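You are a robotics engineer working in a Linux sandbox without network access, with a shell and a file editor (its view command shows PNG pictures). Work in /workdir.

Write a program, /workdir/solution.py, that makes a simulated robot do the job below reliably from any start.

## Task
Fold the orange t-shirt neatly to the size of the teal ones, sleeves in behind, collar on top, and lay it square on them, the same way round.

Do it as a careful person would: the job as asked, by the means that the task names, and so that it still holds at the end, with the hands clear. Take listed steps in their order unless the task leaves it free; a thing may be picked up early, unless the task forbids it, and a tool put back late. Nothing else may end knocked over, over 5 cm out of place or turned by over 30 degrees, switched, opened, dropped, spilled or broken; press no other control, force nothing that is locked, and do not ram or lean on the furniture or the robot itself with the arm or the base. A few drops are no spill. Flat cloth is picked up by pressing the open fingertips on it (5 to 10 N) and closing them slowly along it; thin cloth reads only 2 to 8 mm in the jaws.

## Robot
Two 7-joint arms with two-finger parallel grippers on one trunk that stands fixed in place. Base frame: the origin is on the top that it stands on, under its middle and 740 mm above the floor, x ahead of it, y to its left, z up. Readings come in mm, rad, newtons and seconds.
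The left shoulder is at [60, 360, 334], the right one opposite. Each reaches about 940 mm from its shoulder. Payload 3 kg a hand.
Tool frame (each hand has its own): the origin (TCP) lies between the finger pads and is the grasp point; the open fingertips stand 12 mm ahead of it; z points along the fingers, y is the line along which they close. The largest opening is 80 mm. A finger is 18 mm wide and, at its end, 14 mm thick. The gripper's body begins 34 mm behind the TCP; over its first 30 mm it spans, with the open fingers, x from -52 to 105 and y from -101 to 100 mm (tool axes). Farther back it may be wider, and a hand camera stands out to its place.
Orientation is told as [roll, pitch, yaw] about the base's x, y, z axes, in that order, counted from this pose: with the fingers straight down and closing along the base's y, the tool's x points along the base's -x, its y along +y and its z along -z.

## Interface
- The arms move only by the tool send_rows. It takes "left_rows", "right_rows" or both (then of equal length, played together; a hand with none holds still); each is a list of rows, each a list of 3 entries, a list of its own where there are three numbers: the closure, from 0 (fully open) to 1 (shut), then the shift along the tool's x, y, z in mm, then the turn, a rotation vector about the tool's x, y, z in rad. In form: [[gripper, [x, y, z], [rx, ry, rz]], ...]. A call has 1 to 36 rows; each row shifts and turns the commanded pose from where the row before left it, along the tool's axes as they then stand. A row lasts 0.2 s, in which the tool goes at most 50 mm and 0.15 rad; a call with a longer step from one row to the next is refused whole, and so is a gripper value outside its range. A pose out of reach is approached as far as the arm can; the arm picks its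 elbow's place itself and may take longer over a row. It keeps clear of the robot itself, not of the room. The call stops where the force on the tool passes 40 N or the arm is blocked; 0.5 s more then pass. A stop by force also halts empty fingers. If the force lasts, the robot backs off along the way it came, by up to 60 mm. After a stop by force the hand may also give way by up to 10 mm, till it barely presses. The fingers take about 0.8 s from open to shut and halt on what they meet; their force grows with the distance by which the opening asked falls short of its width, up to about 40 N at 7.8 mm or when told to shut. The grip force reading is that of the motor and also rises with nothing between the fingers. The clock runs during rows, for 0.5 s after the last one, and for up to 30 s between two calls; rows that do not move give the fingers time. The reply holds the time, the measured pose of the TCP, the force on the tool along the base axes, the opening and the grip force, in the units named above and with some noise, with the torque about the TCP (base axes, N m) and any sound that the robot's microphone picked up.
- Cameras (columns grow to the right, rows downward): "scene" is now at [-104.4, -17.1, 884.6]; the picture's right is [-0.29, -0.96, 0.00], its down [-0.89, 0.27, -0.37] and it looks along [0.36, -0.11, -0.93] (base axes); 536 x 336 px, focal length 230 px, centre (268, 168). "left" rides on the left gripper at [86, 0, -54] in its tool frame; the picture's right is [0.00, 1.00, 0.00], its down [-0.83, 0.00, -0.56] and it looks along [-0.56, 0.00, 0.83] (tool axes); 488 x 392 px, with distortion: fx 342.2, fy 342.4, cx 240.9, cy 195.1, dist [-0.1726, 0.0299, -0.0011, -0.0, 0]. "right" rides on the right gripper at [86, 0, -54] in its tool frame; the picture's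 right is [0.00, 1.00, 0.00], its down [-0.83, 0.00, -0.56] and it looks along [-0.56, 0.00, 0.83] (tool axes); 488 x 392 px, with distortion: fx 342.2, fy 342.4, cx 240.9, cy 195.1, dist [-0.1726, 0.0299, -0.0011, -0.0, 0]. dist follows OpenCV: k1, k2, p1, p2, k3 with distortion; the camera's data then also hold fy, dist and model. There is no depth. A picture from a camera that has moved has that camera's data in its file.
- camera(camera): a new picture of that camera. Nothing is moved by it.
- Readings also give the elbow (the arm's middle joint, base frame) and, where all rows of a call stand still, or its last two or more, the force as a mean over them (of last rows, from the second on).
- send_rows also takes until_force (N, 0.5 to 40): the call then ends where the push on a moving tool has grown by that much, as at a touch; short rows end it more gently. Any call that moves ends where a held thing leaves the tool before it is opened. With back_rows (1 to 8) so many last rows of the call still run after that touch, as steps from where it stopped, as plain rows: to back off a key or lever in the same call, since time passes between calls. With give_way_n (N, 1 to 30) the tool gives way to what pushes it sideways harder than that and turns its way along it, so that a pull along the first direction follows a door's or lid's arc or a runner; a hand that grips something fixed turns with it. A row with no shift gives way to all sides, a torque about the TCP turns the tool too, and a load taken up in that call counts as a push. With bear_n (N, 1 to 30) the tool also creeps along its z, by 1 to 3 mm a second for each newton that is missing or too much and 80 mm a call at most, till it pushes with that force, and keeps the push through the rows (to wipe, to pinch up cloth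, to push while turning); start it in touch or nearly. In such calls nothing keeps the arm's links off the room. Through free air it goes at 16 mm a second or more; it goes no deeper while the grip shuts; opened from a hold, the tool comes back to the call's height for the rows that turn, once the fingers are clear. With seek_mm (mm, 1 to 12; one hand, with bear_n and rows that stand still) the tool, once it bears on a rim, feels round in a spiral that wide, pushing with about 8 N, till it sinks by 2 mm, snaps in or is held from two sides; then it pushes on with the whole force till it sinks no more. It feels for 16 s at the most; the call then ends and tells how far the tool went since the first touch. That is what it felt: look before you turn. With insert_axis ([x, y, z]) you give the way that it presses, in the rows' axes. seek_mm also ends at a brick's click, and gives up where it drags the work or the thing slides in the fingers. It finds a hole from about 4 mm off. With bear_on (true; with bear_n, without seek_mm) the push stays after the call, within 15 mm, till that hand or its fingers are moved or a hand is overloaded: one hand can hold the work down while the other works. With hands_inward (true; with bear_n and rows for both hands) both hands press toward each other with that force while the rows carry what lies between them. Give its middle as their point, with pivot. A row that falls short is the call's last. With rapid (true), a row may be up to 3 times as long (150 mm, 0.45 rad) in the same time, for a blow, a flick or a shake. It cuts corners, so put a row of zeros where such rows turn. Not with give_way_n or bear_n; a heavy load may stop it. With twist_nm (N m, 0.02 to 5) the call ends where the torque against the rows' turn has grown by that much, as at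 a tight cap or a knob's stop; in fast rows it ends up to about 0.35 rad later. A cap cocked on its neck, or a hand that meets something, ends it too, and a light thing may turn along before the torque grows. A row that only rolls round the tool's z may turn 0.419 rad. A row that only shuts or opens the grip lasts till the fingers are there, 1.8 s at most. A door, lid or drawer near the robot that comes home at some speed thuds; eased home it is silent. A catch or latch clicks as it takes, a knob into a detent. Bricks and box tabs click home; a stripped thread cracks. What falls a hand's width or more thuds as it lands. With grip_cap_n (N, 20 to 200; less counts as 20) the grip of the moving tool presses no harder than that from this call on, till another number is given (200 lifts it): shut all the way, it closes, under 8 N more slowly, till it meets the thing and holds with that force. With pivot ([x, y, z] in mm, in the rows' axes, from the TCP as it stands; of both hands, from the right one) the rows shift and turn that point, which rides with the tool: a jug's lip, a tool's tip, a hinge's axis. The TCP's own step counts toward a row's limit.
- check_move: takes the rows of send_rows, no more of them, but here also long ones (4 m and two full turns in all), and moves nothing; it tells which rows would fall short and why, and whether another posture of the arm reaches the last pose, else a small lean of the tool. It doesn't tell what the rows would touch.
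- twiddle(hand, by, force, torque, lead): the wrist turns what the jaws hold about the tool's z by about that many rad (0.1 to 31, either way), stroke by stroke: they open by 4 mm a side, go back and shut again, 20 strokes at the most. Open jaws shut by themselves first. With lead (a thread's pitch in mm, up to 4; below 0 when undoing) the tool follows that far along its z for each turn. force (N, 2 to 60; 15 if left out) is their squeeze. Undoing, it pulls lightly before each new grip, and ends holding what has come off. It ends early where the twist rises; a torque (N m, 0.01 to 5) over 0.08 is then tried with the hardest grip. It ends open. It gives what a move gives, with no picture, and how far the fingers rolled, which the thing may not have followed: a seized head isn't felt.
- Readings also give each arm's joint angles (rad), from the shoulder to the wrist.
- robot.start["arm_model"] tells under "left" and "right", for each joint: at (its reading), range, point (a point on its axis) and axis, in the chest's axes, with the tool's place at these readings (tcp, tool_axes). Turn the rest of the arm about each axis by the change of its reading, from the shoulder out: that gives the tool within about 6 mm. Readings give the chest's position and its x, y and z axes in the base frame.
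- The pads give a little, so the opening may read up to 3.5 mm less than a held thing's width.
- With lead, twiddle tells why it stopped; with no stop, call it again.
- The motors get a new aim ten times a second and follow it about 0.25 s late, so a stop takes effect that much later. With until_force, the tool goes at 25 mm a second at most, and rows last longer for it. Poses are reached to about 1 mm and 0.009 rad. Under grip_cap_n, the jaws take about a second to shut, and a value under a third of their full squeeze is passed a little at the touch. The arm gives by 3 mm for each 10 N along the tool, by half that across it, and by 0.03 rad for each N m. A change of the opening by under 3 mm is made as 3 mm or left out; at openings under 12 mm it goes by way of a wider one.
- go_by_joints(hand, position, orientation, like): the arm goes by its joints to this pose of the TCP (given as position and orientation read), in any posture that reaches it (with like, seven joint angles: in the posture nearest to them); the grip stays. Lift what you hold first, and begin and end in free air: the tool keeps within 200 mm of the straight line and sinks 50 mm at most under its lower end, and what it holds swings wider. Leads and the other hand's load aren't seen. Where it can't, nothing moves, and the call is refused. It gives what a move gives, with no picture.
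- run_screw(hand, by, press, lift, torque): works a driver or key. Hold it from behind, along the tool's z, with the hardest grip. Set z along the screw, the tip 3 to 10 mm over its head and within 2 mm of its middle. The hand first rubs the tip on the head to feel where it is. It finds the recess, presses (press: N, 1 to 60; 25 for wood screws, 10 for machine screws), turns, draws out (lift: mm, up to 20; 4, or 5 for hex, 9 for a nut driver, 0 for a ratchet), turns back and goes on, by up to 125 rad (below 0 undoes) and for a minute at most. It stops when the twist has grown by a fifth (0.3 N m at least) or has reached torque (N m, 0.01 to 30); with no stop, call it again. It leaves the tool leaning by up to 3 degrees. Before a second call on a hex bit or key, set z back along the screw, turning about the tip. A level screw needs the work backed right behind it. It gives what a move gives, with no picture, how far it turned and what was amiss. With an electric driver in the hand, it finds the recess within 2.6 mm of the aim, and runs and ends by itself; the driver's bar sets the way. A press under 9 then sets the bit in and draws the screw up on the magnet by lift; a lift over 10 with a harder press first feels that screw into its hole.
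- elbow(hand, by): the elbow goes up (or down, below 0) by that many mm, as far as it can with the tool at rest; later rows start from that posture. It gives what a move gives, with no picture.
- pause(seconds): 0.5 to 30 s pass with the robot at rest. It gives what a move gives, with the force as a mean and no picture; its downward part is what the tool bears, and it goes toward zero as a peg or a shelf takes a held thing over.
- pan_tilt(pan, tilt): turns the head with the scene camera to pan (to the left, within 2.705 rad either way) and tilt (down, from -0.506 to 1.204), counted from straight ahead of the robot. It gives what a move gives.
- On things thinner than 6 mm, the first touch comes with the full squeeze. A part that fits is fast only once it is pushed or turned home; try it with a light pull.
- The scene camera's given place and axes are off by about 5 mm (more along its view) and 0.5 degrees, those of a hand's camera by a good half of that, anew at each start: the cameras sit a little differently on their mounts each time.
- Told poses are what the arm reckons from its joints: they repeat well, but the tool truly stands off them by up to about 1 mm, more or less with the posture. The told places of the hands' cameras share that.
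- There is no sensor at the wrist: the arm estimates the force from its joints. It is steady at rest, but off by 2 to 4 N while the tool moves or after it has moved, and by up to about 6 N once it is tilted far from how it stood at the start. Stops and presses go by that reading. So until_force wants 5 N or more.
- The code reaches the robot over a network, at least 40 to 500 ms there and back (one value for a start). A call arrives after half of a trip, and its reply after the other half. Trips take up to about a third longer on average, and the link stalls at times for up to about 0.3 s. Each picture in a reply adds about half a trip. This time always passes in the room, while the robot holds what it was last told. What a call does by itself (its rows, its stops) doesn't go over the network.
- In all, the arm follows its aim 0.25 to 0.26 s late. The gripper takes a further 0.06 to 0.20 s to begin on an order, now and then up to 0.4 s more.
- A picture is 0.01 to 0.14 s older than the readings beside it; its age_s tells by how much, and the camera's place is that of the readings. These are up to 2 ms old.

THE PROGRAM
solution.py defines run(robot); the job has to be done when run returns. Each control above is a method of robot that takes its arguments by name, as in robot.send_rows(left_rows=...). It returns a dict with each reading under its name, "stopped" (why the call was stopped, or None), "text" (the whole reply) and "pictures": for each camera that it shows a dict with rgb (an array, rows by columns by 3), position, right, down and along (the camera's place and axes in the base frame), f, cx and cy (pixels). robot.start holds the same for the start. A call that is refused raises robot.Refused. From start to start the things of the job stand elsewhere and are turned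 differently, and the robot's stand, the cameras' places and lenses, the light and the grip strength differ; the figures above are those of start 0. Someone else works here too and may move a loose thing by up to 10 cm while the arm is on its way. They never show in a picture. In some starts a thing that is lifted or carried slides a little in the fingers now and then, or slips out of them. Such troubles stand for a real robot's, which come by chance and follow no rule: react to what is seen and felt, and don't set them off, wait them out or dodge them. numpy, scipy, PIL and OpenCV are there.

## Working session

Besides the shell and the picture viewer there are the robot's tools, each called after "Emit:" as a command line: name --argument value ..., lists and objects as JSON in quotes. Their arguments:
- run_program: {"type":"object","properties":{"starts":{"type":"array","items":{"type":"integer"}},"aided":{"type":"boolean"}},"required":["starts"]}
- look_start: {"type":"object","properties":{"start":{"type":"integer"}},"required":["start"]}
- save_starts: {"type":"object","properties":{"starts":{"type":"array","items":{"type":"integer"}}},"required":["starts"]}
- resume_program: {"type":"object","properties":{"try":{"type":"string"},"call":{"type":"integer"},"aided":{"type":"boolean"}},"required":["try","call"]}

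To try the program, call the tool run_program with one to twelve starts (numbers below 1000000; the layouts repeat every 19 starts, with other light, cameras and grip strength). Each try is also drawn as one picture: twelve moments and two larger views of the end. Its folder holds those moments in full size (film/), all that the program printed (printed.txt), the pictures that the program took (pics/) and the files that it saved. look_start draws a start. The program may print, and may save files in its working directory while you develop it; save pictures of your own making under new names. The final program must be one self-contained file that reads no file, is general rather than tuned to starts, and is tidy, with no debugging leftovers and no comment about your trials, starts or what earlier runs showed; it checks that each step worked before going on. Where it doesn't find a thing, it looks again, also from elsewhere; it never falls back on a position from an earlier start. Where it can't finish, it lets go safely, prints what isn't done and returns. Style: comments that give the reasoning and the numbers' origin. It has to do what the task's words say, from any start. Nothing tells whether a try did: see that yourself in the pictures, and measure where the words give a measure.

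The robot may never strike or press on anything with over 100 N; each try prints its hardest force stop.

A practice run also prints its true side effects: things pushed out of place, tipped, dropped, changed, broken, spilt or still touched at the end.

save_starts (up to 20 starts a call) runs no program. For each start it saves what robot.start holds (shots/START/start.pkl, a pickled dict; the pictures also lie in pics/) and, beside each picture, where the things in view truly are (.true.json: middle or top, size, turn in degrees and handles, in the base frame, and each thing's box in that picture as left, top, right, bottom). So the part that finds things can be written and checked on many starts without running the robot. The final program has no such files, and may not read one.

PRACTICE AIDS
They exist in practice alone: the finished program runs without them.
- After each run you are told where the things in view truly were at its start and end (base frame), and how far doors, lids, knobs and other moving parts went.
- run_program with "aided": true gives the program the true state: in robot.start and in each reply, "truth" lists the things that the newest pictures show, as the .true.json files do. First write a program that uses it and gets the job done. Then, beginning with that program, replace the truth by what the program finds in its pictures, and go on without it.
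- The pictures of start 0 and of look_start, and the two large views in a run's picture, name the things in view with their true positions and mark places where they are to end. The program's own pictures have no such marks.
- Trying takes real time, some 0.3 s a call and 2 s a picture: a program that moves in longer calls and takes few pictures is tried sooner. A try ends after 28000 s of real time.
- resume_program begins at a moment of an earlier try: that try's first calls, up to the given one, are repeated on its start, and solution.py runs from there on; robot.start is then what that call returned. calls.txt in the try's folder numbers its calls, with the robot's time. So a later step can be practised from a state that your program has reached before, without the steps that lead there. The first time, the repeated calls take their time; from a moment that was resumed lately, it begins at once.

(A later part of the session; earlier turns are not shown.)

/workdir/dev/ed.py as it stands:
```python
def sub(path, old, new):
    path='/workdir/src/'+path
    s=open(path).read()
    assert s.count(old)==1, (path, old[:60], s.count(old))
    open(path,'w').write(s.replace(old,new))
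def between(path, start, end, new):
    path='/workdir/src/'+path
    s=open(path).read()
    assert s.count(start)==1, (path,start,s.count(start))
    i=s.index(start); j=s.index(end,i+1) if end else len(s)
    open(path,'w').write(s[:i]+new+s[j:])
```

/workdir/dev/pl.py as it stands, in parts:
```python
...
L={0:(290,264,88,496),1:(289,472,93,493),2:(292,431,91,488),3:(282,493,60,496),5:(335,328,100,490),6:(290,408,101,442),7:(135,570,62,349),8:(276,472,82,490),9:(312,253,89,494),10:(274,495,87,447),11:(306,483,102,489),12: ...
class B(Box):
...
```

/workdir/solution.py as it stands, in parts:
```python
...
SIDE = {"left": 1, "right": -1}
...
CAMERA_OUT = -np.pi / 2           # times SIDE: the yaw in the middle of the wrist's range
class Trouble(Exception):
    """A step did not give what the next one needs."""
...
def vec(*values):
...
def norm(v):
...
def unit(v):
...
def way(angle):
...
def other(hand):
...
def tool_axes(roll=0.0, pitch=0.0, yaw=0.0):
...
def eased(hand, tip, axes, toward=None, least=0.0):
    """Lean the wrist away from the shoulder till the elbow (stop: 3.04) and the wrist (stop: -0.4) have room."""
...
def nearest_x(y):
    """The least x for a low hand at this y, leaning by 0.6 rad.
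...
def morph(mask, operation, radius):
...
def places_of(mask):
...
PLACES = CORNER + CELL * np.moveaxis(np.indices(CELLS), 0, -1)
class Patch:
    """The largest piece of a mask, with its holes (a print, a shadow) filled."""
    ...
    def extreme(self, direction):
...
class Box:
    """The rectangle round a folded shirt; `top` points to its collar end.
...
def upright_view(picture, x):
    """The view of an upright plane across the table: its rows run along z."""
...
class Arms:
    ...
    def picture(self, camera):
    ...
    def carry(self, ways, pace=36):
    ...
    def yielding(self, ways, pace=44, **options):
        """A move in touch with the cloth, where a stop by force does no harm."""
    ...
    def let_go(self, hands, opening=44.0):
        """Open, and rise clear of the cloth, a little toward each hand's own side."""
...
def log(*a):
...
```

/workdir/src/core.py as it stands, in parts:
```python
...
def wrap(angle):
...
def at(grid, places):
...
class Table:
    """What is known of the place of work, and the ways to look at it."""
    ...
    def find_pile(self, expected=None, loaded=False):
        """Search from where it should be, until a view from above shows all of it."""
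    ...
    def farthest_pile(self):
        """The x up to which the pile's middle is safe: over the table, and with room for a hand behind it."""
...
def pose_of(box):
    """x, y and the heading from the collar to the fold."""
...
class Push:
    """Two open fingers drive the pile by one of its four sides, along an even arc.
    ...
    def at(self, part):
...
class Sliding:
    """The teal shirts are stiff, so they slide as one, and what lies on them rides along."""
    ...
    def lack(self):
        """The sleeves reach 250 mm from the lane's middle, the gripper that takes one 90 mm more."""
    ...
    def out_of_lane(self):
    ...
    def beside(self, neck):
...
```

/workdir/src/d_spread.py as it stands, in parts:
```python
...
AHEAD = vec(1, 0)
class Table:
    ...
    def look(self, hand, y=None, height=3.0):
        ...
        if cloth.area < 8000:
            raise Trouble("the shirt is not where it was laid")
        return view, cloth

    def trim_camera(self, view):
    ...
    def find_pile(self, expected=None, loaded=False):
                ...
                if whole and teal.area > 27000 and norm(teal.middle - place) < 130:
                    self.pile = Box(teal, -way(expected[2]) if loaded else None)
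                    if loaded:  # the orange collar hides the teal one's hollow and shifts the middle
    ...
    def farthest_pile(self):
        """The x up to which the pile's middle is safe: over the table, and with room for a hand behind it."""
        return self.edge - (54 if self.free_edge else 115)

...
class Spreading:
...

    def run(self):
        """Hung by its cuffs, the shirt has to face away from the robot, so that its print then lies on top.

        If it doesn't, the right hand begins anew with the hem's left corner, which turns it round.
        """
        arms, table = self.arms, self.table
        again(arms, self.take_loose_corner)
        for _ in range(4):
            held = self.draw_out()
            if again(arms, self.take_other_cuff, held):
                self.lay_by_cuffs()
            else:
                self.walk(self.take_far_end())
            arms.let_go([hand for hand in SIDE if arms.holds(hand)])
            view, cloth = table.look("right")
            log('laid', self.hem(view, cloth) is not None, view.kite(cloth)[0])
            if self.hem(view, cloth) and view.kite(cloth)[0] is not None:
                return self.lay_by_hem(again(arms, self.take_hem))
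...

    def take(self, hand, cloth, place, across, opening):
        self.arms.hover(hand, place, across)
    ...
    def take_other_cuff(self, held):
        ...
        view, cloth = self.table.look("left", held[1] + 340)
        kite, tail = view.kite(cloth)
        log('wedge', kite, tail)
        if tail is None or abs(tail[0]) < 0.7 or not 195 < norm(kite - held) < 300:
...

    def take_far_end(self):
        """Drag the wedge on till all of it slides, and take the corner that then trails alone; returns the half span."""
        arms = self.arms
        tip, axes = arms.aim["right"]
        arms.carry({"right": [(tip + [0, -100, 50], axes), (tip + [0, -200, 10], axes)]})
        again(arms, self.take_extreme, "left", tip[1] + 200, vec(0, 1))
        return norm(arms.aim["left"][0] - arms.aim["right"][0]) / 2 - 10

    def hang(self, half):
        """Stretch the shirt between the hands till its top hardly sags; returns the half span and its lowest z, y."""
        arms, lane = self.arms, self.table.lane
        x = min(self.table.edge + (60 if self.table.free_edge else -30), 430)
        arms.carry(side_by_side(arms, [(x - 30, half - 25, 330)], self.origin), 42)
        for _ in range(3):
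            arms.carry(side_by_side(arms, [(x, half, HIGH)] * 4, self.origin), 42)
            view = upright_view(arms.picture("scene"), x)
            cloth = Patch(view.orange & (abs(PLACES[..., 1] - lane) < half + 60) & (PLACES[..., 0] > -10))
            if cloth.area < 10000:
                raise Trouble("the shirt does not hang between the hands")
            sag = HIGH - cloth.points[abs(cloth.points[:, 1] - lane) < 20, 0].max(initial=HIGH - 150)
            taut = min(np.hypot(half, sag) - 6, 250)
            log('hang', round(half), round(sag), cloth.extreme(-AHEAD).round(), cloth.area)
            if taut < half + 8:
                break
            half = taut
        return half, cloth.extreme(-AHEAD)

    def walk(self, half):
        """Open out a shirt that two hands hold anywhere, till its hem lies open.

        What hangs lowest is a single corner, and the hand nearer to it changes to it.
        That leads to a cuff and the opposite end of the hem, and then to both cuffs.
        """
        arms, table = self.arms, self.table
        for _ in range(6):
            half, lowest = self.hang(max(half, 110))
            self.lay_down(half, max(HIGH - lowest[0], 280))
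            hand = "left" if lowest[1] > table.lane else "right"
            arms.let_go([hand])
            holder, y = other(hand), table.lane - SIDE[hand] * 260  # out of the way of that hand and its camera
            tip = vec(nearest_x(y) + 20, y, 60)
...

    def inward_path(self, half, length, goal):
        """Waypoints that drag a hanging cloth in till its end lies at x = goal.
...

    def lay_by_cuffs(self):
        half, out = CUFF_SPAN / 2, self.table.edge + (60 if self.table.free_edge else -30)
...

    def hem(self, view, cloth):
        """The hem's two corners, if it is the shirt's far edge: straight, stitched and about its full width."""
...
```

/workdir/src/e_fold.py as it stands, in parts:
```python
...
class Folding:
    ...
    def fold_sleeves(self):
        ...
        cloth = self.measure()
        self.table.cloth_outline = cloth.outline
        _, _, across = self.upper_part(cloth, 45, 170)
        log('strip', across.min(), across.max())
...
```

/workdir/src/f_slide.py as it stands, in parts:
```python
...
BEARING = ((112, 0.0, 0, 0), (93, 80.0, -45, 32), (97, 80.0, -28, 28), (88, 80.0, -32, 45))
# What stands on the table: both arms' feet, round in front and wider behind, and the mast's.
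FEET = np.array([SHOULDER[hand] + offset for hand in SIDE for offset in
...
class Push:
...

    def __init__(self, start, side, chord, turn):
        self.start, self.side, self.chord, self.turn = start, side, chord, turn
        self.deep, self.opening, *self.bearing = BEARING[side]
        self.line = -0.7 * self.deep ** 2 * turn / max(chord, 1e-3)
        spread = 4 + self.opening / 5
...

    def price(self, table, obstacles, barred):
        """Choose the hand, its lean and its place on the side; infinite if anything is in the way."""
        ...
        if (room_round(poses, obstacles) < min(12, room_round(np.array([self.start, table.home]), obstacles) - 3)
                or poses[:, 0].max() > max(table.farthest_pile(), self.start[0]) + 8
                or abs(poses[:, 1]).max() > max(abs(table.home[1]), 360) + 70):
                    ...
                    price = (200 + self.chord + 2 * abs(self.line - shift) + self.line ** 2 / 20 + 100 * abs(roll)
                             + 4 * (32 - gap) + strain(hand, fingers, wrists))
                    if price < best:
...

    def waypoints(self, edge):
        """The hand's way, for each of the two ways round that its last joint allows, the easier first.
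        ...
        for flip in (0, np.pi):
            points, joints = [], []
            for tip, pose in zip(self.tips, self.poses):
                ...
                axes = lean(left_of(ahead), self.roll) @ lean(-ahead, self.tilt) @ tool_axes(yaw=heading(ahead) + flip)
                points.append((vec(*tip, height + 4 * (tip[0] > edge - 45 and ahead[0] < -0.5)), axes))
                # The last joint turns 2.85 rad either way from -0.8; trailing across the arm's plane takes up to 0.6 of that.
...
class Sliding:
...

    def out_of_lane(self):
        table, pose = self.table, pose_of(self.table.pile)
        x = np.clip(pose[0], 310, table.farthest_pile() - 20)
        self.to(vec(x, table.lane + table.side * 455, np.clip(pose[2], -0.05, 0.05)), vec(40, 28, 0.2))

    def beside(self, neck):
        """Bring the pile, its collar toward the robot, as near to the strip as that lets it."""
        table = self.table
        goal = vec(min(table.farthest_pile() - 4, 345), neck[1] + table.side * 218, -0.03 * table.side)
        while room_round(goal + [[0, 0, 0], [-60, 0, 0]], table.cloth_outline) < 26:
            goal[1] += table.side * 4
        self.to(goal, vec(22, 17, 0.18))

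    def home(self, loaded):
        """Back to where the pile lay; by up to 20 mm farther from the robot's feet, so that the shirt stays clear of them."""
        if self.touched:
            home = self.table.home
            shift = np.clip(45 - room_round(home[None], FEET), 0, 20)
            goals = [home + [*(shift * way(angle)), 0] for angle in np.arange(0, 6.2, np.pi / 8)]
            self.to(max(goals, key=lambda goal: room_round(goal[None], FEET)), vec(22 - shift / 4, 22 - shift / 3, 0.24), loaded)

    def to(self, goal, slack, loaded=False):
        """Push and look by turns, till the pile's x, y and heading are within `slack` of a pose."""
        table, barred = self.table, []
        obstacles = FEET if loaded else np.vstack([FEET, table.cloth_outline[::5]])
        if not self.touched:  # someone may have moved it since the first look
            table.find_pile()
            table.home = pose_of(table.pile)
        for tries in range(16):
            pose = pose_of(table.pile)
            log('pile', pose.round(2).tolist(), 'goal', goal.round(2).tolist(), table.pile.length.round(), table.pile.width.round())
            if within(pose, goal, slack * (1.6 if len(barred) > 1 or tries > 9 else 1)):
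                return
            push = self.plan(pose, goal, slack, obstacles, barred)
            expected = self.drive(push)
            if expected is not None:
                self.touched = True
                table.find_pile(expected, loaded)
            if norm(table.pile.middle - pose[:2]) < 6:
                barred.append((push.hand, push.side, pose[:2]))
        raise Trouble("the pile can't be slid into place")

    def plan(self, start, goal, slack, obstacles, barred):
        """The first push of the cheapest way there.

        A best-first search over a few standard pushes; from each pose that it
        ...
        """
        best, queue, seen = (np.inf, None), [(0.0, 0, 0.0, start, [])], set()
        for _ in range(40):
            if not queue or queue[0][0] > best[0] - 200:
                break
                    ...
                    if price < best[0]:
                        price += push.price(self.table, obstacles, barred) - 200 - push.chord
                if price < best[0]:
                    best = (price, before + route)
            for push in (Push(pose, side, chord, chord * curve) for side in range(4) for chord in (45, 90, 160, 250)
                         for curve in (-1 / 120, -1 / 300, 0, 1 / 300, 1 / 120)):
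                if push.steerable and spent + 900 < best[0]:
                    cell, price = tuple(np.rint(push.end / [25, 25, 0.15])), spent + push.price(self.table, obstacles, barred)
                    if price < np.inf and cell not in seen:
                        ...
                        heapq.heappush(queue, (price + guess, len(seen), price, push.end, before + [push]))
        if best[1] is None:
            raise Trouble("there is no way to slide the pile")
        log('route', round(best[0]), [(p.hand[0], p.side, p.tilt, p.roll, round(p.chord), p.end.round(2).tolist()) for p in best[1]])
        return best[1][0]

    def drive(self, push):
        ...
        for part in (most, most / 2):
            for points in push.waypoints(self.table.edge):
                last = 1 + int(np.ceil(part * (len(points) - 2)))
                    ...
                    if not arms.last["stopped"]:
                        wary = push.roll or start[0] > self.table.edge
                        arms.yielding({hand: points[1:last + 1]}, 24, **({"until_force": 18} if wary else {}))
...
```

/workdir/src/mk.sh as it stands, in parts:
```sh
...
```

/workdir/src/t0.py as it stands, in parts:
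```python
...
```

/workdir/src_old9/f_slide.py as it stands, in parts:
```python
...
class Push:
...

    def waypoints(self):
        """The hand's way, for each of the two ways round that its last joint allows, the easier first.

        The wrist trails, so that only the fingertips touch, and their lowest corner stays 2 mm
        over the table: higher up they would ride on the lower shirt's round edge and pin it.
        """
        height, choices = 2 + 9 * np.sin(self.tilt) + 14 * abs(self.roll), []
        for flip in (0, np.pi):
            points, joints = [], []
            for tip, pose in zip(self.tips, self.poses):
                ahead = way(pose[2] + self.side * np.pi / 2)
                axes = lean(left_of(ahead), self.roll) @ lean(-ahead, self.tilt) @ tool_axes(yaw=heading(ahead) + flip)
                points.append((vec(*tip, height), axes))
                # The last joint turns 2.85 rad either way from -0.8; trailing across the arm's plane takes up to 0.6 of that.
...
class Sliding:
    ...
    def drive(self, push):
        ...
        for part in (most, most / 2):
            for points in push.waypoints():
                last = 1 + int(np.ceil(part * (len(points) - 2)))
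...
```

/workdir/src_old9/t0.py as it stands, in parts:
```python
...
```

```bash
cd /workdir; cp -r src src_old10; cd dev; cat > e1.py <<'E'
from ed import *
between('d_spread.py','    def run(self):\n        """Hung by its cuffs','    def take(self, hand, cloth, place','''    def run(self):
        """Hung by its cuffs, the shirt has to face away from the robot; then it will come to lie on its front."""
        arms = self.arms
        again(arms, self.take_loose_corner)
        held = self.draw_out()
        by_cuffs = again(arms, self.take_other_cuff, held)
        if not by_cuffs:
            self.take_far_end()
        half, shape, kite = self.hang(CUFF_SPAN / 2 if by_cuffs else None)
        if by_cuffs and kite is None and shape.area > 82000:  # hanging open, it shows about 100000 mm2
            self.lay_down(half, 365)  # the hem hangs up to that far under the cuffs
            arms.let_go(SIDE)
        else:
            self.walk(half, shape, kite)
        self.lay_by_hem(again(arms, self.take_hem))

''')
between('d_spread.py','    def take_far_end(self):','    def inward_path(self','''    def take_far_end(self):
        """Drag the wedge on till all of it slides, and take the corner that then trails alone."""
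        arms, table = self.arms, self.table
        tip, axes = arms.aim["right"]
        more = np.clip(2 * (table.cloth_outline[:, 1].max() - table.lane), 0, 200)
        arms.carry({"right": [(tip + [0, -more / 2, more / 4], axes), (tip + [0, -more, 10], axes)]})
        again(arms, self.take_extreme, "left", tip[1] + 340 - 0.7 * more, vec(0, 1))

    def span(self):
        return norm(self.arms.aim["left"][0] - self.arms.aim["right"][0])

    def hang(self, half=None):
        """Stretch the shirt between the hands till its top hardly sags, and look at it with the head.

        Returns the half span, the shirt's shape (in z and y), and the print's place
        if that faces the robot. The print's blue is far cooler than the cloth.
        """
        arms, lane = self.arms, self.table.lane
        x = min(self.table.edge + (60 if self.table.free_edge else -30), 430)
        half, tight = half or np.clip(self.span() / 2 - 8, 100, 235), False
        arms.carry(side_by_side(arms, [(x - 30, max(half - 25, 95), 330)], self.origin), 42)
        for tries in range(4):
            arms.carry(side_by_side(arms, [(x, half, HIGH)] * 4, self.origin), 42)
            view = upright_view(arms.picture("scene"), x)
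            shape = Patch(view.orange & (abs(PLACES[..., 1] - lane) < half + 60) & (PLACES[..., 0] > -10))
            if shape.area < 10000:
                raise Trouble("the shirt does not hang between the hands")
            sag = HIGH - shape.points[abs(shape.points[:, 1] - lane) < 20, 0].max(initial=HIGH - 150)
            taut = min(np.hypot(half, sag) - 10, 235)
            if tight or tries == 3 or taut < half + 8:
                break
            arms.yielding(side_by_side(arms, [(x, taut, HIGH)], self.origin), until_force=9)
            tight = bool(arms.last["stopped"])
            half = self.span() / 2 - 12 * tight
        blue = places_of(morph(shape.mask, cv2.MORPH_CLOSE, 20) & (view.warmth < np.median(view.warmth[shape.mask]) - 1.25))
        log('hang', round(half), round(sag), tries, shape.extreme(-AHEAD).round(), shape.area, len(blue))
        return half, shape, blue.mean(0) if len(blue) > 15 else None

    def walk(self, half, shape, kite):
        """Open out a shirt that two hands hold anywhere, till its hem lies open and the right way up.

        What hangs lowest is a single corner, and the hand nearer to it changes to it.
        That leads to a cuff and the opposite end of the hem, and then to both cuffs.
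        If the print then faces the robot, the right hand changes to the hem's left end,
        from where the same steps lead to the cuffs the other way round. No hand keeps
        its hold for more than two steps, as it may have caught a second layer.
        """
        arms, table, changed = self.arms, self.table, []
        for _ in range(12):
            lowest = shape.extreme(-AHEAD)
            self.lay_down(half, max(HIGH - lowest[0] + 30, 280))
            hand = "left" if lowest[1] > table.lane else "right"
            if kite is not None and kite[0] > HIGH - 110:
                hand = "right"
            if changed[-2:] == [hand] * 2:
                hand = other(hand)
            changed.append(hand)
            arms.let_go([hand])
            holder, y = other(hand), table.lane - SIDE[hand] * 260  # out of the way of that hand and its camera
            tip = vec(nearest_x(y) + 20, y, 60)
            arms.carry({holder: [(tip, eased(holder, tip, tool_axes(yaw=SIDE[holder] * CAMERA_OUT), AHEAD))]})
            y = table.lane + SIDE[hand] * 60
            hem = self.hem(*table.look(hand, y))
            if hem and kite is None:
                return arms.let_go([holder])
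            again(arms, self.take_extreme, hand, y, unit((1, SIDE[hand] * (-0.77 if hem else 0.15))))
            half, shape, kite = self.hang()
        raise Trouble("the shirt does not open out")

''')
between('d_spread.py','    def lay_by_cuffs(self):','    def hem(self, view','')
sub('d_spread.py','''        kite, tail = view.kite(cloth)
        log('wedge', kite, tail)''','''        kite, tail = view.kite(cloth)
        log('wedge', kite, tail)''')
sub('d_spread.py','''            raise Trouble("the shirt is not where it was laid")
        return view, cloth''','''            raise Trouble("the shirt is not where it was laid")
        self.cloth_outline = cloth.outline
        return view, cloth''')
sub('e_fold.py','''        self.table.cloth_outline = cloth.outline
''','')
sub('d_spread.py','''self.pile = Box(teal, -way(expected[2]) if loaded else None)''','''self.pile = Box(teal, -way(expected[2]) if expected is not None else self.pile and self.pile.top)''')
sub('d_spread.py','''        """The x up to which the pile's middle is safe: over the table, and with room for a hand behind it."""
        return self.edge - (54 if self.free_edge else 115)''','''        """The x up to which the pile's middle is safe.

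        Far over a free edge the lower shirt would droop; but to pass an arm's foot, the
        pile needs x = 290. Before a wall, a hand needs room behind it.
        """
        return float(np.clip(290, self.edge - 88, self.edge - 56)) if self.free_edge else self.edge - 115''')
between('f_slide.py','    def waypoints(self, edge):','            points, joints = [], []','''    def waypoints(self):
        """The hand's way, for each of the two ways round that its last joint allows, the easier first.

        The wrist trails, so that only the fingertips touch, and their lowest corner stays 2 mm
        over the table: higher up they would ride on the lower shirt's round edge and pin it.
        The fold is rounder still, so there they all but touch the table.
        """
        height, choices = (0.5 if self.side == FOLD else 2) + 9 * np.sin(self.tilt) + 14 * abs(self.roll), []
        for flip in (0, np.pi):
''')
sub('f_slide.py',"points.append((vec(*tip, height + 4 * (tip[0] > edge - 45 and ahead[0] < -0.5)), axes))","points.append((vec(*tip, height), axes))")
sub('f_slide.py',"push.waypoints(self.table.edge)","push.waypoints()")
sub('f_slide.py',"wary = push.roll or start[0] > self.table.edge","wary = push.roll or push.side == FOLD")
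sub('f_slide.py',"# What stands on the table:","FOLD = 2\n# What stands on the table:")
E
python e1.py; cd ../src; sh mk.sh t0.py; python ../dev/undef.py ../solution.py; cat ../dev/pl.py
```

```text
unused local __init__ even
unused local press level
unused local press free
unused local side_by_side along
unused local side_by_side half
unused local side_by_side height
unused local lay_upper_half back
unused local stroke axes
unused local tuck place
unused local tuck axes
unused local put_down axes
unused globals {'run'}
unused methods set()
import sys,time; sys.path.insert(0,'/workdir/src')
import core; from core import *
core.log=lambda *a: print('   ',*a) if a[0]=='route' and not quiet[0] else None
quiet=[False]; np.set_printoptions(suppress=True)
L={0:(290,264,88,496),1:(289,472,93,493),2:(292,431,91,488),3:(282,493,60,496),5:(335,328,100,490),6:(290,408,101,442),7:(135,570,62,349),8:(276,472,82,490),9:(312,253,89,494),10:(274,495,87,447),11:(306,483,102,489),12:(212,163,67,396),13:(300,484,68,487),14:(81,586,71,396),15:(169,541,82,396),16:(281,409,108,494),17:(242,575,89,445),18:(286,403,92,440),4:(170,-167,-99,501)}
class B(Box):
    def __init__(s,p): s.middle=p[:2].copy(); s.top=-way(p[2]); s.side=-left_of(s.top); s.length,s.width=vec(215,177)
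for k,(x,y,yaw,E) in L.items():
    if len(sys.argv)>1 and str(k) not in sys.argv[1].split(','): continue
    t=Table(None); t.edge=E; t.free_edge=k!=4; t.wall=605 if k==4 else np.inf; s=Sliding(None,t)
    t.side=int(np.sign(y)); t.home=vec(x,y,wrap(np.radians(yaw-90))); t.lane=-t.side*np.interp(E,[350,400,450,490],[0,35,60,100]); t.pile=B(t.home); s.touched=True
    t.find_pile=lambda e=None,l=False: setattr(t,'pile',B(e))
    def drive(p): quiet[0]=True; return p.end
    s.drive=drive
    heap={12:(198,-156),4:(150,100)}.get(k,(230,-40))
    print(k,t.home.round(2),'room',room_round(t.home[None],FEET).round())
    def do(name,f):
        t0=time.time(); quiet[0]=False
        try: f()
        except Trouble as e: print('    ',name,e)
        print('      ->',name,pose_of(t.pile).round(2),'%.1fs'%(time.time()-t0))
    if s.lack()>0:
        t.cloth_outline=np.array([vec(*heap)+110*way(a) for a in np.arange(0,6.28,.02)]); do('out',s.out_of_lane)
    t.cloth_outline=np.array([(x,t.lane+v) for v in(-100,100) for x in np.arange(E-320,E-50,2)])
    do('beside',lambda: s.beside(vec(E-50,t.lane)))
    P=t.pile; do('home',lambda: s.home(True))
    if k in (7,12,14): t.pile=P; t.cloth_outline=np.array([(x,y) for x in(200,420) for y in np.arange(-350,t.lane+80,2)]); do('out again',s.out_of_lane); t.cloth_outline=np.array([(x,t.lane+v) for v in(-100,100) for x in np.arange(E-320,E-50,2)]); do('beside',lambda: s.beside(vec(E-50,t.lane)))
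```

```bash
cd /workdir/dev; sed -i 's/heap={12:/heap={9:(269,4),12:/' pl.py; time python pl.py 7,9,12,14,15,6,17,4 2>&1 | cut -c1-260
```

```text
6 [290.   408.     0.19] room 51.0
    route 910 [('l', 3, 0.3, 0, 157, [331.34, 256.86, 0.34]), ('l', 3, 0.3, 0, 88, [345.0, 170.0, -0.03])]
      -> beside [346.95 170.35   0.01] 0.1s
    route 673 [('l', 2, 0.45, 0, 32, [314.73, 169.87, 0.01]), ('l', 1, 0.45, 0, 239, [290.0, 408.0, 0.19])]
      -> home [297.16 408.53   0.13] 0.0s
7 [135.   570.    -0.49] room 42.0
    route 1515 [('l', 0, 0.45, 0.35, 90, [214.47, 527.75, -0.49]), ('l', 0, 0.45, 0.35, 90, [293.93, 485.5, -0.49]), ('l', 3, 0.45, 0, 82, [278.56, 404.99, 0.11]), ('l', 3, 0.45, 0, 183, [286.0, 222.0, -0.03])]
      -> beside [277.76 222.04  -0.12] 0.7s
    route 1048 [('l', 1, 0.45, 0, 315, [291.93, 536.7, 0.03]), ('l', 2, 0.45, 0, 160, [136.26, 573.05, -0.49])]
      -> home [134.65 563.6   -0.37] 0.1s
    route 491 [('l', 1, 0.45, 0, 233, [285.9, 454.44, 0.05])]
      -> out again [285.9  454.44   0.05] 0.0s
    route 512 [('l', 3, 0.45, 0, 232, [277.77, 222.29, -0.12])]
      -> beside [277.77 222.29  -0.12] 0.0s
9 [312.   253.    -0.02] room 70.0
    route 382 [('l', 1, 0.45, 0, 102, [313.78, 354.97, -0.02])]
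      -> out [313.78 354.97  -0.02] 0.0s
    route 909 [('l', 3, 0.45, 0, 228, [308.37, 127.1, -0.03]), ('r', 0, 0.3, 0, 37, [345.0, 126.0, -0.03])]
      -> beside [345.   126.    -0.03] 0.0s
    route 562 [('l', 2, 0.45, 0, 35, [309.8, 126.84, -0.02]), ('l', 1, 0.45, 0, 126, [312.0, 253.0, -0.02])]
      -> home [312.   253.    -0.02] 0.0s
12 [212.  163.   -0.4] room 34.0
    route 693 [('r', 1, 0.45, 0, 270, [272.48, 426.36, -0.05])]
      -> out [272.48 426.36  -0.05] 0.0s
    route 879 [('l', 3, 0.45, 0, 90, [281.46, 336.81, 0.25]), ('l', 3, 0.45, 0, 144, [290.83, 192.94, -0.12])]
      -> beside [290.83 192.94  -0.12] 0.3s
    route 570 [('l', 3, 0.45, 0, 59, [275.66, 136.08, -0.4]), ('l', 2, 0.45, 0, 58, [221.88, 158.91, -0.4])]
      -> home [221.88 158.91  -0.4 ] 0.0s
    route 429 [('r', 1, 0.45, 0, 229, [310.25, 420.9, -0.05])]
      -> out again [310.25 420.9   -0.05] 0.0s
    route 493 [('l', 3, 0.45, 0, 227, [290.99, 194.91, -0.12])]
      -> beside [290.99 194.91  -0.12] 0.0s
14 [ 81.   586.    -0.33] room 37.0
    route 1599 [('l', 0, 0.3, 0, 45, [123.55, 571.35, -0.33]), ('l', 0, 0.45, 0.35, 160, [274.83, 519.26, -0.33]), ('l', 3, 0.45, 0, 65, [272.78, 454.47, 0.27]), ('l', 3, 0.45, 0, 263, [304.0, 193.8, -0.03])]
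      -> beside [292.22 192.92  -0.12] 1.3s
    route 1119 [('l', 1, 0.45, 0, 366, [308.71, 558.98, 0.03]), ('l', 2, 0.45, 0, 227, [83.95, 593.13, -0.33])]
      -> home [ 83.13 586.36  -0.27] 0.1s
    route 429 [('r', 1, 0.45, 0, 229, [311.64, 420.79, -0.05])]
      -> out again [311.64 420.79  -0.05] 0.0s
    route 490 [('l', 3, 0.45, 0, 227, [292.38, 194.79, -0.12])]
      -> beside [292.38 194.79  -0.12] 0.0s
15 [169.   541.    -0.14] room 9.0
    route 1569 [('l', 0, 0.45, 0.35, 90, [258.12, 528.47, -0.14]), ('l', 3, 0.45, 0, 90, [259.06, 438.48, 0.16]), ('l', 3, 0.45, 0, 109, [284.36, 332.96, 0.31]), ('l', 3, 0.45, 0, 141, [304.0, 193.8, -0.03])]
      -> beside [297.71 193.2   -0.12] 1.4s
    route 951 [('l', 1, 0.45, 0, 370, [286.6, 563.37, 0.18]), ('l', 2, 0.45, 0, 118, [169.0, 561.0, -0.14])]
      -> home [169.56 553.97  -0.02] 0.0s
17 [242.   575.    -0.02] room 58.0
    route 952 [('l', 0, 0.45, 0.35, 113, [354.6, 573.03, -0.02]), ('l', 3, 0.45, 0, 405, [345.0, 168.5, -0.03])]
      -> beside [354.1  168.49   0.02] 0.0s
    route 902 [('l', 1, 0.45, 0, 414, [316.92, 580.54, 0.17]), ('l', 2, 0.45, 0, 75, [242.0, 575.0, -0.02])]
      -> home [242.6  570.54   0.1 ] 0.0s
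4 [ 170.   -167.      2.98] room 22.0
     out there is no way to slide the pile
      -> out [ 170.   -167.      2.98] 0.1s
     beside there is no way to slide the pile
      -> beside [ 170.   -167.      2.98] 0.0s
     home there is no way to slide the pile
      -> home [ 170.   -167.      2.98] 0.0s
real	0m4.646s
user	0m4.789s
sys	0m0.052s
```

```bash
cd /workdir/dev; cat > pn.py <<'E'
import sys,time; sys.path.insert(0,'/workdir/src')
import core; from core import *
core.log=lambda *a: None
exec(open('pl.py').read().split('for k,(x')[0].split('np.set_printoptions(suppress=True)')[1])
rng=np.random.default_rng(0)
for k in map(int,sys.argv[1].split(',')):
  x,y,yaw,E=L[k]; res=[]
  for rep in range(int(sys.argv[2])):
    t=Table(None); t.edge=E; t.free_edge=k!=4; t.wall=605 if k==4 else np.inf; s=Sliding(None,t)
    t.side=int(np.sign(y)); t.home=vec(x,y,wrap(np.radians(yaw-90)))+rng.normal(size=3)*[4,4,.02]; t.lane=-t.side*np.interp(E,[350,400,450,490],[0,35,60,100]); t.pile=B(t.home); s.touched=True
    n=[0,0]
    def find(e=None,l=False):
        p=e+rng.normal(size=3)*[7,6,.06]; t.pile=B(p); n[0]+=1; n[1]=max(n[1],p[0])
    t.find_pile=find
    s.drive=lambda p: p.at(1/np.ceil(p.chord/(280 if p.opening else 140)))
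    heap={9:(269,4),12:(198,-156),4:(150,100)}.get(k,(230,-40)); st='out'
    try:
        if s.lack()>0:
            t.cloth_outline=np.array([vec(*heap)+110*way(a) for a in np.arange(0,6.28,.02)]); s.out_of_lane()
        t.cloth_outline=np.array([(x,t.lane+v) for v in(-100,100) for x in np.arange(E-320,E-50,2)]); st='beside'
        s.beside(vec(E-50,t.lane)); st='home'; s.home(True); res.append('%d/%d'%(n[0],E-n[1]))
    except Trouble as e: res.append('FAIL-%s-%s-%s'%(st,str(e)[:9],pose_of(t.pile).round(1)))
  print(k,*res)
E
time python pn.py 7,12,14,15,17,6,3,0 12
```

```text
7 FAIL-beside-there is -[ 2.578e+02  2.205e+02 -1.000e-01] 9/53 8/53 7/63 FAIL-beside-there is -[ 4.180e+01  6.028e+02 -2.000e-01] 11/66 FAIL-beside-there is -[ 1.255e+02  5.749e+02 -5.000e-01] 8/56 7/50 10/38 12/45 7/40
12 6/95 4/103 5/104 6/92 5/99 5/97 FAIL-beside-there is -[ 2.561e+02  4.398e+02 -1.000e-01] 7/94 FAIL-beside-there is -[ 2.762e+02  4.305e+02 -1.000e-01] 5/90 FAIL-beside-there is -[261.7 434.1  -0. ] FAIL-beside-there is -[2.609e+02 4.336e+02 1.000e-01]
14 9/83 9/70 8/98 9/87 FAIL-beside-there is -[ 2.810e+02  1.848e+02 -1.000e-01] 7/97 7/79 8/99 10/89 9/106 9/86 7/81
15 11/89 8/100 7/86 FAIL-beside-there is -[ 2.321e+02  1.963e+02 -1.000e-01] 8/103 16/77 8/87 FAIL-beside-there is -[134.7 611.9   0.8] 9/81 10/92 7/72 6/103
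17 6/101 6/101 6/87 6/76 6/91 7/92 6/93 6/87 6/94 6/88 6/78 6/65
6 4/110 4/113 4/91 6/101 4/102 4/91 4/99 4/99 4/111 4/83 4/88 4/96
3 7/89 9/91 8/98 7/78 FAIL-beside-there is -[ 1.865e+02  1.624e+02 -1.000e-01] 7/89 8/92 8/106 7/89 7/77 8/94 8/91
0 7/147 FAIL-beside-there is -[ 1.734e+02  1.196e+02 -1.000e-01] 5/146 FAIL-beside-there is -[5.630e+01 1.494e+02 1.000e-01] 6/154 5/155 11/143 FAIL-beside-there is -[208.1 113.2  -0. ] 6/139 6/154 5/145 5/140
real	1m18.163s
user	1m18.297s
sys	0m0.052s
```

```bash
cd /workdir; ls -d runs/*_start4 runs/*_start23 runs/*_start42 shots/4 shots/23 shots/42 2>/dev/null; ls shots | tr '\n' ' '
```

```text
runs/004_start4
runs/042_start4
runs/056_start4
runs/057_start4
runs/067_start23
shots/4
0 1 10 11 12 13 14 15 16 17 18 2 3 4 5 6 7 8 9 
```

Emit:
look_start --start 4

```text
time: 0.0
left_position: [339.2, 505.7, 256.1]
left_orientation: [0.0, 0.001, 0.0]
left_ft_force: [0.0, 0.0, 0.0]
left_wrist_torque: [0.0, 0.0, 0.0]
left_finger_gap: 80.0
left_gripper_force: 0.0
left_joint angles: [0.124, -0.782, -0.648, 2.861, -0.524, 1.019, -0.073]
left_elbow: [-108.9, 431.0, 604.9]
right_position: [557.3, 102.5, 336.2]
right_orientation: [-0.002, 0.0, 0.0]
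right_ft_force: [0.0, 0.0, 0.0]
right_wrist_torque: [0.0, 0.0, 0.0]
right_finger_gap: 80.0
right_gripper_force: 0.1
right_joint angles: [0.684, 0.412, 0.08, 1.492, -0.035, 1.239, 0.768]
right_elbow: [211.9, -226.9, 591.1]
chest position: [0.1, -0.0, 334.0]
chest axes: [[1.0, 0.0, 0.0], [0.0, 1.0, 0.0], [0.0, 0.0, 1.0]]
head pan, tilt: [0.059, 1.171]
pictures: runs/070_start4/pics/000_scene.png, runs/070_start4/pics/000_right.png, runs/070_start4/pics/000_left.png
```

View /workdir/runs/070_start4/pics/000_scene.png

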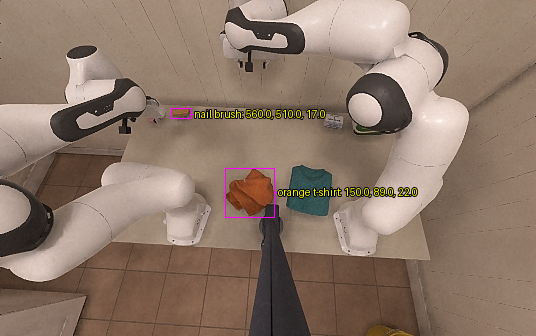

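```bash
cd /workdir; ls runs/067_start23/pics | grep png | tr '\n' ' '; cut -c1-170 runs/067_start23/log.txt | head -n 60; cd dev; python wv.py 067 3 -150,750,-800,700 3 23:0:30
```

```text
000_left.png 000_right.png 000_scene.png cut: runs/067_start23/log.txt: No such file or directory
Traceback (most recent call last):
  File "/workdir/dev/wv.py", line 16, in <module>
    save('/tmp/m0.png',tile(ims,cols))
                       ~~~~^^^^^^^^^^
  File "/workdir/dev/u.py", line 33, in tile
    return np.vstack([np.hstack(ims[j:j+n]) for j in range(0,len(ims),n)])
           ~~~~~~~~~^^^^^^^^^^^^^^^^^^^^^^^^^^^^^^^^^^^^^^^^^^^^^^^^^^^^^^
ValueError: need at least one array to concatenate
```

View /tmp/m0.png

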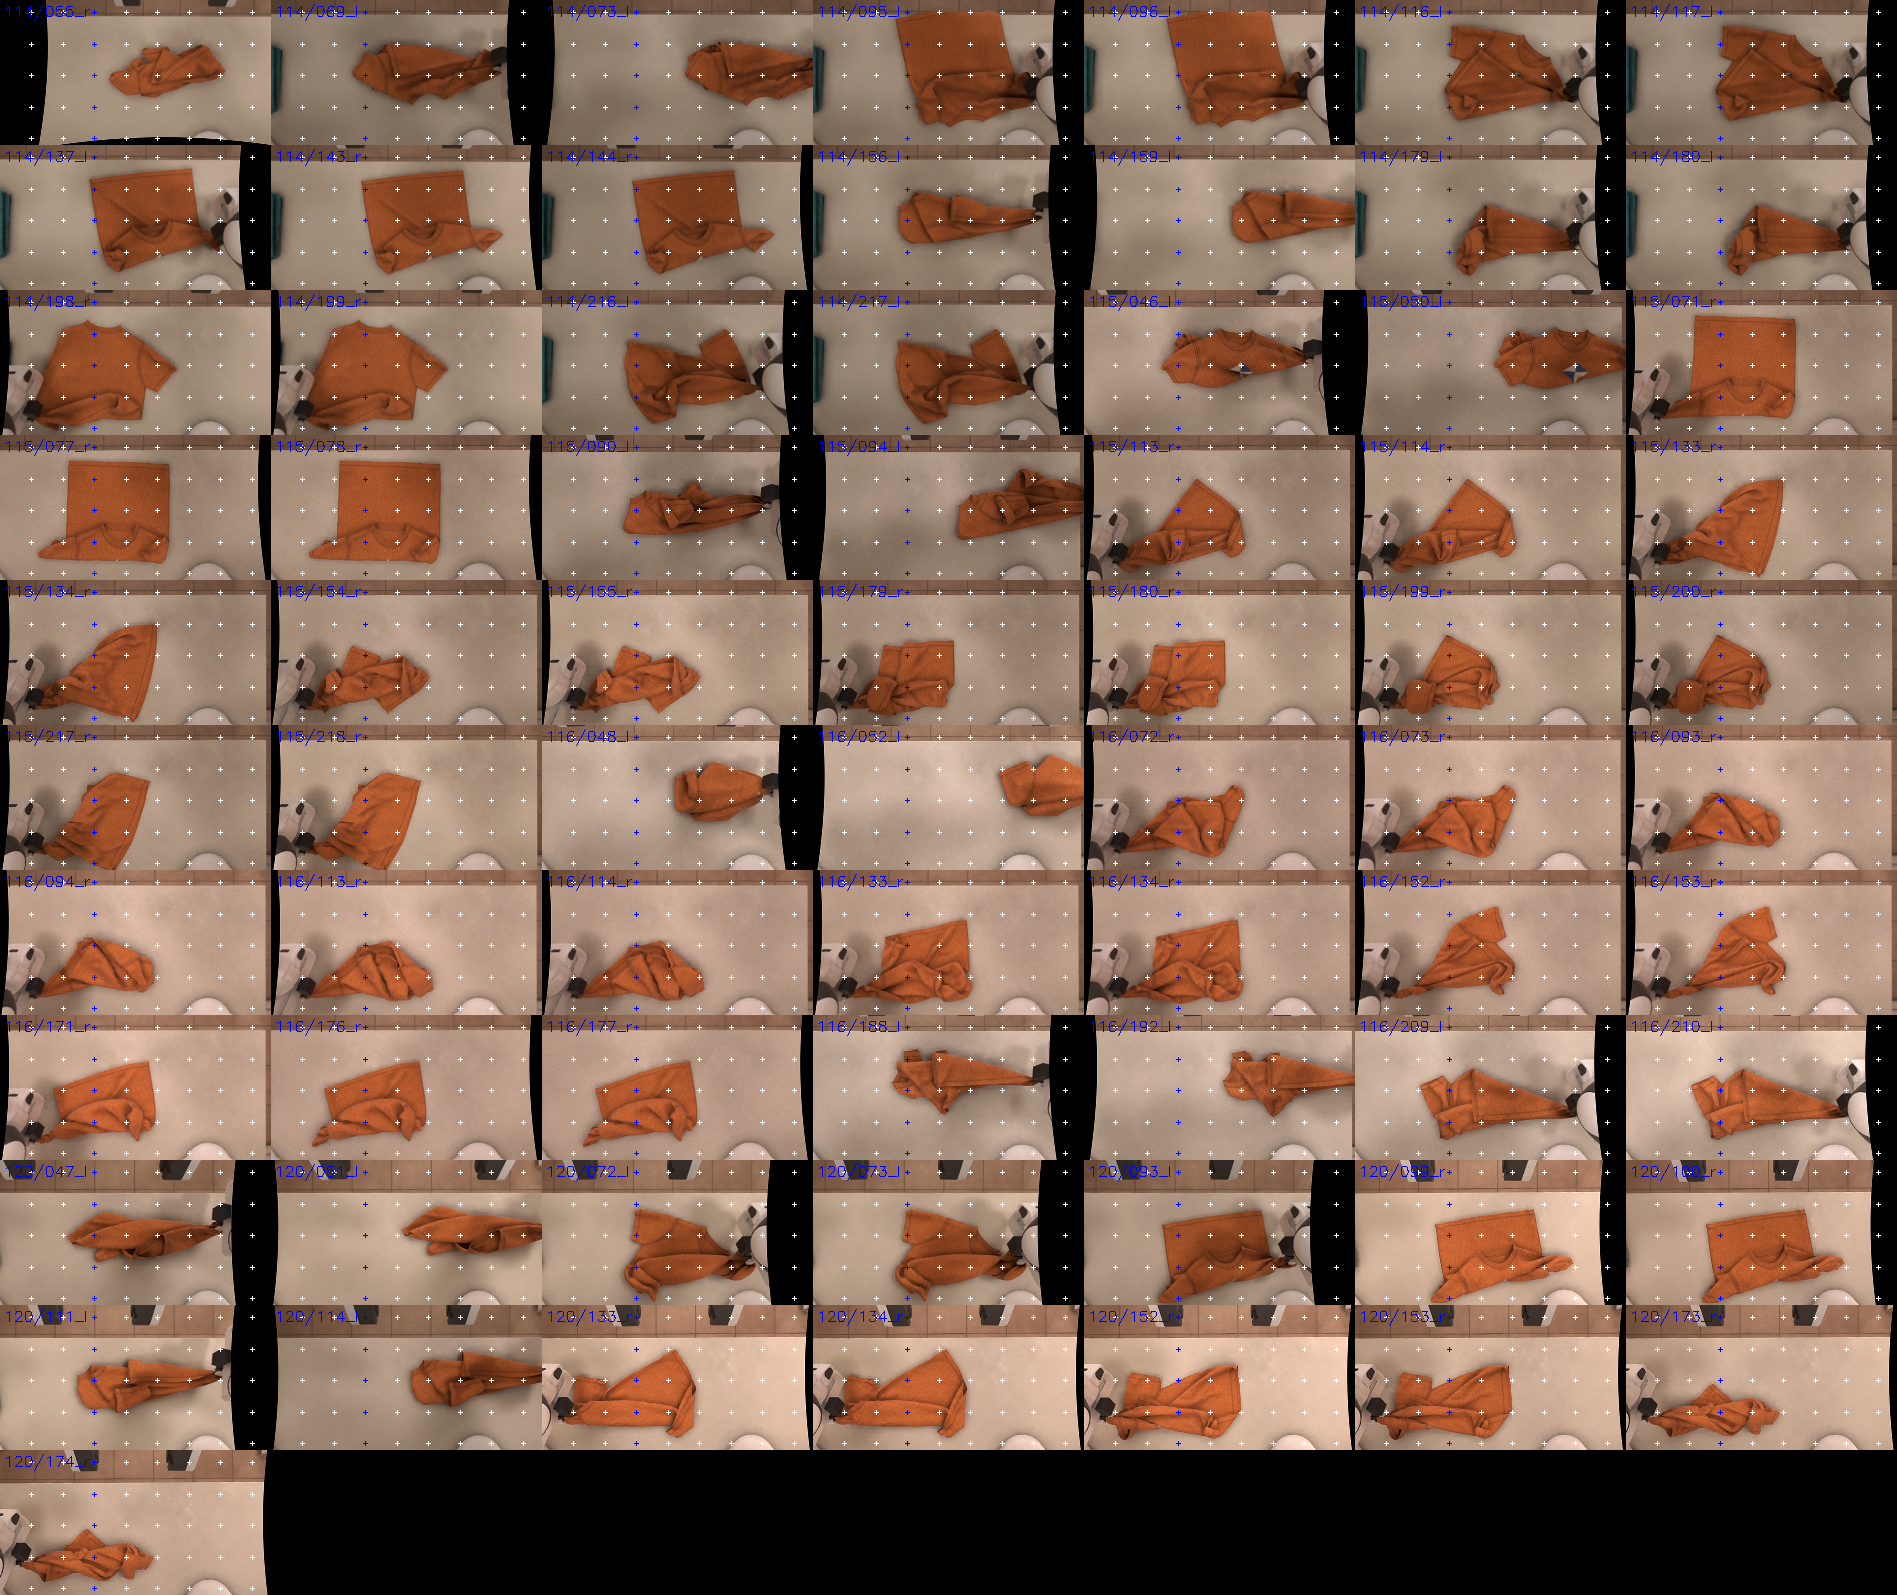

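```bash
cd /workdir/dev; cat > e2.py <<'E'
from ed import *
between('f_slide.py','    def out_of_lane(self):','    def home(self, loaded):','''    def out_of_lane(self):
        table, pose = self.table, pose_of(self.table.pile)
        x = min(max(pose[0], 320), table.farthest_pile())
        self.to(vec(x, table.lane + table.side * 455, np.clip(pose[2], -0.05, 0.05)), vec(26, 28, 0.2))

    def beside(self, neck):
        """Bring the pile, its collar toward the robot, as near to the strip as that lets it.

        The last fold needs room for the wrists between the pile and the shoulders,
        and reaches 230 mm beyond the pile's middle.
        """
        table = self.table
        farthest = min(table.farthest_pile() + 18, 380, table.wall - 360)
        nearest = min(farthest - 44, 296)
        goal = vec((nearest + farthest) / 2, neck[1] + table.side * 218, -0.03 * table.side)
        while room_round(goal + [[0, 0, 0], [-60, 0, 0]], table.cloth_outline) < 26:
            goal[1] += table.side * 4
        self.to(goal, vec((farthest - nearest) / 2, 19, 0.18))

''')
between('f_slide.py','    def to(self, goal, slack, loaded=False):','            expected = self.drive(push)','''    def to(self, goal, slack, loaded=False):
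        """Push and look by turns, till the pile's x, y and heading are within `slack` of a pose.

        A little more will do where the rest would take a long way round.
        """
        table, barred = self.table, []
        obstacles = FEET if loaded else np.vstack([FEET, table.cloth_outline[::5]])
        if not self.touched:  # someone may have moved it since the first look
            table.find_pile()
            table.home = pose_of(table.pile)
        for tries in range(20):
            pose = pose_of(table.pile)
            log('pile', pose.round(2).tolist(), 'goal', goal.round(2).tolist(), table.pile.length.round(), table.pile.width.round())
            near = within(pose, goal, 1.6 * slack)
            if within(pose, goal, slack) or near and (len(barred) > 1 or tries > 13):
                return
            price, push = self.plan(pose, goal, slack, obstacles, barred, table.farthest_pile())
            if near and price > (1500 if loaded else 700):
                return
            if not push:  # the pile may overhang the edge a little more, and end less exactly
                _, push = self.plan(pose, goal, 1.6 * slack, obstacles, barred, max(table.farthest_pile(), table.edge - 54))
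            if not push:
                raise Trouble("there is no way to slide the pile")
''')
sub('f_slide.py','def plan(self, start, goal, slack, obstacles, barred):\n        """The first push of the cheapest way there.','def plan(self, start, goal, slack, *bounds):\n        """The price of the cheapest way there, and its first push.')
sub('f_slide.py','price += push.price(self.table, obstacles, barred) - 200','price += push.price(self.table, *bounds) - 200')
sub('f_slide.py','spent + push.price(self.table, obstacles, barred)','spent + push.price(self.table, *bounds)')
sub('f_slide.py','''        if best[1] is None:
            raise Trouble("there is no way to slide the pile")
        log('route', round(best[0]), [(p.hand[0], p.side, p.tilt, p.roll, round(p.chord), p.end.round(2).tolist()) for p in best[1]])
        return best[1][0]''','''        log('route', np.round(best[0]), [(p.hand[0], p.side, p.tilt, p.roll, round(p.chord), p.end.round(2).tolist()) for p in best[1] if p])
        return best[0], best[1][0]''')
sub('f_slide.py','best, queue, seen = (np.inf, None),','best, queue, seen = (np.inf, [None]),')
sub('f_slide.py','def price(self, table, obstacles, barred):','def price(self, table, obstacles, barred, farthest):')
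sub('f_slide.py','max(table.farthest_pile(), self.start[0]) + 8','max(farthest, self.start[0]) + 8')
E
python e2.py; cd ../src; sh mk.sh t0.py; cd ../dev; (python pn.py 7,12,14,3 12 > /tmp/pn1 &) ; python pn.py 15,17,6,0,9,5 12; sleep 5; cat /tmp/pn1
```

```text
15 12/82 8/84 6/112 8/80 10/91 12/77 9/95 6/88 8/91 6/84 7/102 6/108
17 6/102 6/86 6/94 6/83 6/92 6/77 6/93 6/98 6/101 6/99 6/97 6/82
6 2/133 2/122 2/111 2/130 2/124 2/137 2/128 3/109 3/100 2/123 2/136 2/129
0 7/160 7/160 5/185 4/187 5/159 6/171 7/151 6/173 7/159 6/176 6/164 5/170
9 5/161 3/179 3/176 3/179 3/180 3/178 3/189 3/185 3/179 3/193 5/154 4/151
5 2/138 2/151 2/141 2/138 2/149 5/134 2/134 2/143 2/130 2/148 3/156 8/144
```

```bash
sleep 15; cat /tmp/pn1; cd /workdir/dev; cat > p4.py <<'E'
import sys,time; sys.path.insert(0,'/workdir/src')
import core; from core import *
core.log=lambda *a: print(*a)
exec(open('pl.py').read().split('for k,(x')[0].split('np.set_printoptions(suppress=True)')[1])
np.set_printoptions(suppress=True)
x,y,yaw,E=L[4]
t=Table(None); t.edge=E; t.free_edge=False; t.wall=605; s=Sliding(None,t)
t.side=-1; t.home=vec(x,y,wrap(np.radians(yaw-90))); t.lane=100; t.pile=B(t.home)
heap=np.array([vec(150,90)+110*way(a) for a in np.arange(0,6.28,.1)])
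ob=np.vstack([FEET,heap])
for side in range(4):
  for chord in (45,90,160):
    for c in (-1/120,-1/300,0,1/300,1/120):
      p=Push(t.home,side,chord,chord*c)
      if p.steerable:
        pr=p.price(t,ob,[],t.farthest_pile())
        if pr<np.inf: print(side,chord,round(c,4),round(pr),p.hand,p.tilt,p.end.round(2))
E
python p4.py
```

```text
7 7/42 7/46 7/60 7/63 FAIL-beside-there is -[ 4.180e+01  6.028e+02 -2.000e-01] 11/66 FAIL-beside-there is -[ 1.255e+02  5.749e+02 -5.000e-01] 8/56 7/50 10/38 12/45 7/40
12 6/96 5/80 5/83 6/63 5/76 5/83 5/83 5/94 5/74 6/97 5/82 6/85
14 10/75 10/80 8/88 7/84 10/95 10/108 9/83 8/91 10/97 10/83 9/81 9/81
3 7/85 7/111 9/102 6/117 6/114 7/90 7/100 7/111 7/81 8/83 7/91 7/78
```

```bash
cd /workdir/dev; cat > e3.py <<'E'
from ed import *
sub('f_slide.py','''    def __init__(self, start, side, chord, turn):
        self.start, self.side, self.chord, self.turn = start, side, chord, turn
        self.deep, self.opening, *self.bearing = BEARING[side]
''','''    def __init__(self, start, side, chord, turn, shut=False):
        self.start, self.side, self.chord, self.turn = start, side, chord, turn
        self.deep, self.opening, *self.bearing = BEARING[side]
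        self.risk = 400 * shut  # shut fingers get into a nook, but hardly steer a straight side
        if shut:
            self.opening, self.bearing = 0.0, (0, 0)
''')
sub('f_slide.py','+ 4 * (32 - gap) + strain(hand, fingers, wrists))','+ 4 * (32 - gap) + self.risk + strain(hand, fingers, wrists))')
sub('f_slide.py','''            for push in (Push(pose, side, chord, chord * curve) for side in range(4) for chord in (45, 90, 160, 250)
                         for curve in (-1 / 120, -1 / 300, 0, 1 / 300, 1 / 120)):
''','''            steps = [Push(pose, side, chord, chord * curve) for side in range(4) for chord in (45, 90, 160, 250)
                     for curve in (-1 / 120, -1 / 300, 0, 1 / 300, 1 / 120)]
            for push in steps + [Push(pose, FOLD, 90, 0, shut=True)]:
''')
sub('f_slide.py','''        for _ in range(40):
            if not queue or queue[0][0] > best[0] - 200:''','''        for tries in range(200):
            if not queue or queue[0][0] > best[0] - 200 or tries > 40 and best[1][0]:''')
E
python e3.py; cd ../src; sh mk.sh t0.py; cd ../dev; time python pl.py 4 | cut -c1-400
```

```text
4 [ 170.   -167.      2.98] room 22.0
    route 3786.0 [('l', 2, 0.3, 0, 90, [258.89, -181.08, 2.98]), ('r', 2, 0.3, 0, 90, [344.68, -208.28, 2.68]), ('r', 1, 0.45, 0, 90, [278.14, -268.88, 1.93]), ('r', 2, 0.3, 0, 160, [293.65, -428.13, 1.4]), ('r', 0, 0.45, -0.35, 160, [320.65, -270.43, 1.4]), ('r', 1, 0.3, 0, 66, [259.89, -245.12, 0.95]), ('l', 3, 0.3, 0, 125, [320.0, -355.0, 0.05])]
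      -> out [ 325.33 -351.72    0.15] 9.3s
    route 784.0 [('r', 1, 0.3, 0, 229, [304.74, -123.55, 0.03]), ('r', 2, 0.3, 0, 82, [223.0, -126.0, 0.03])]
      -> beside [ 223.   -126.      0.03] 0.1s
    route inf []
    route 2737.0 [('l', 1, 0.3, 0, 45, [213.29, -82.06, 0.4]), ('l', 3, 0.3, 0, 250, [396.36, -252.31, 1.24]), ('l', 2, 0.45, 0, 160, [385.84, -411.96, 1.77]), ('r', 0, 0.45, 0, 399, [277.06, -27.71, 1.92]), ('l', 1, 0.45, 0, 156, [177.65, -148.52, 2.98])]
      -> home [ 170.69 -140.35    2.86] 9.6s
real	0m19.306s
user	0m19.461s
sys	0m0.040s
```

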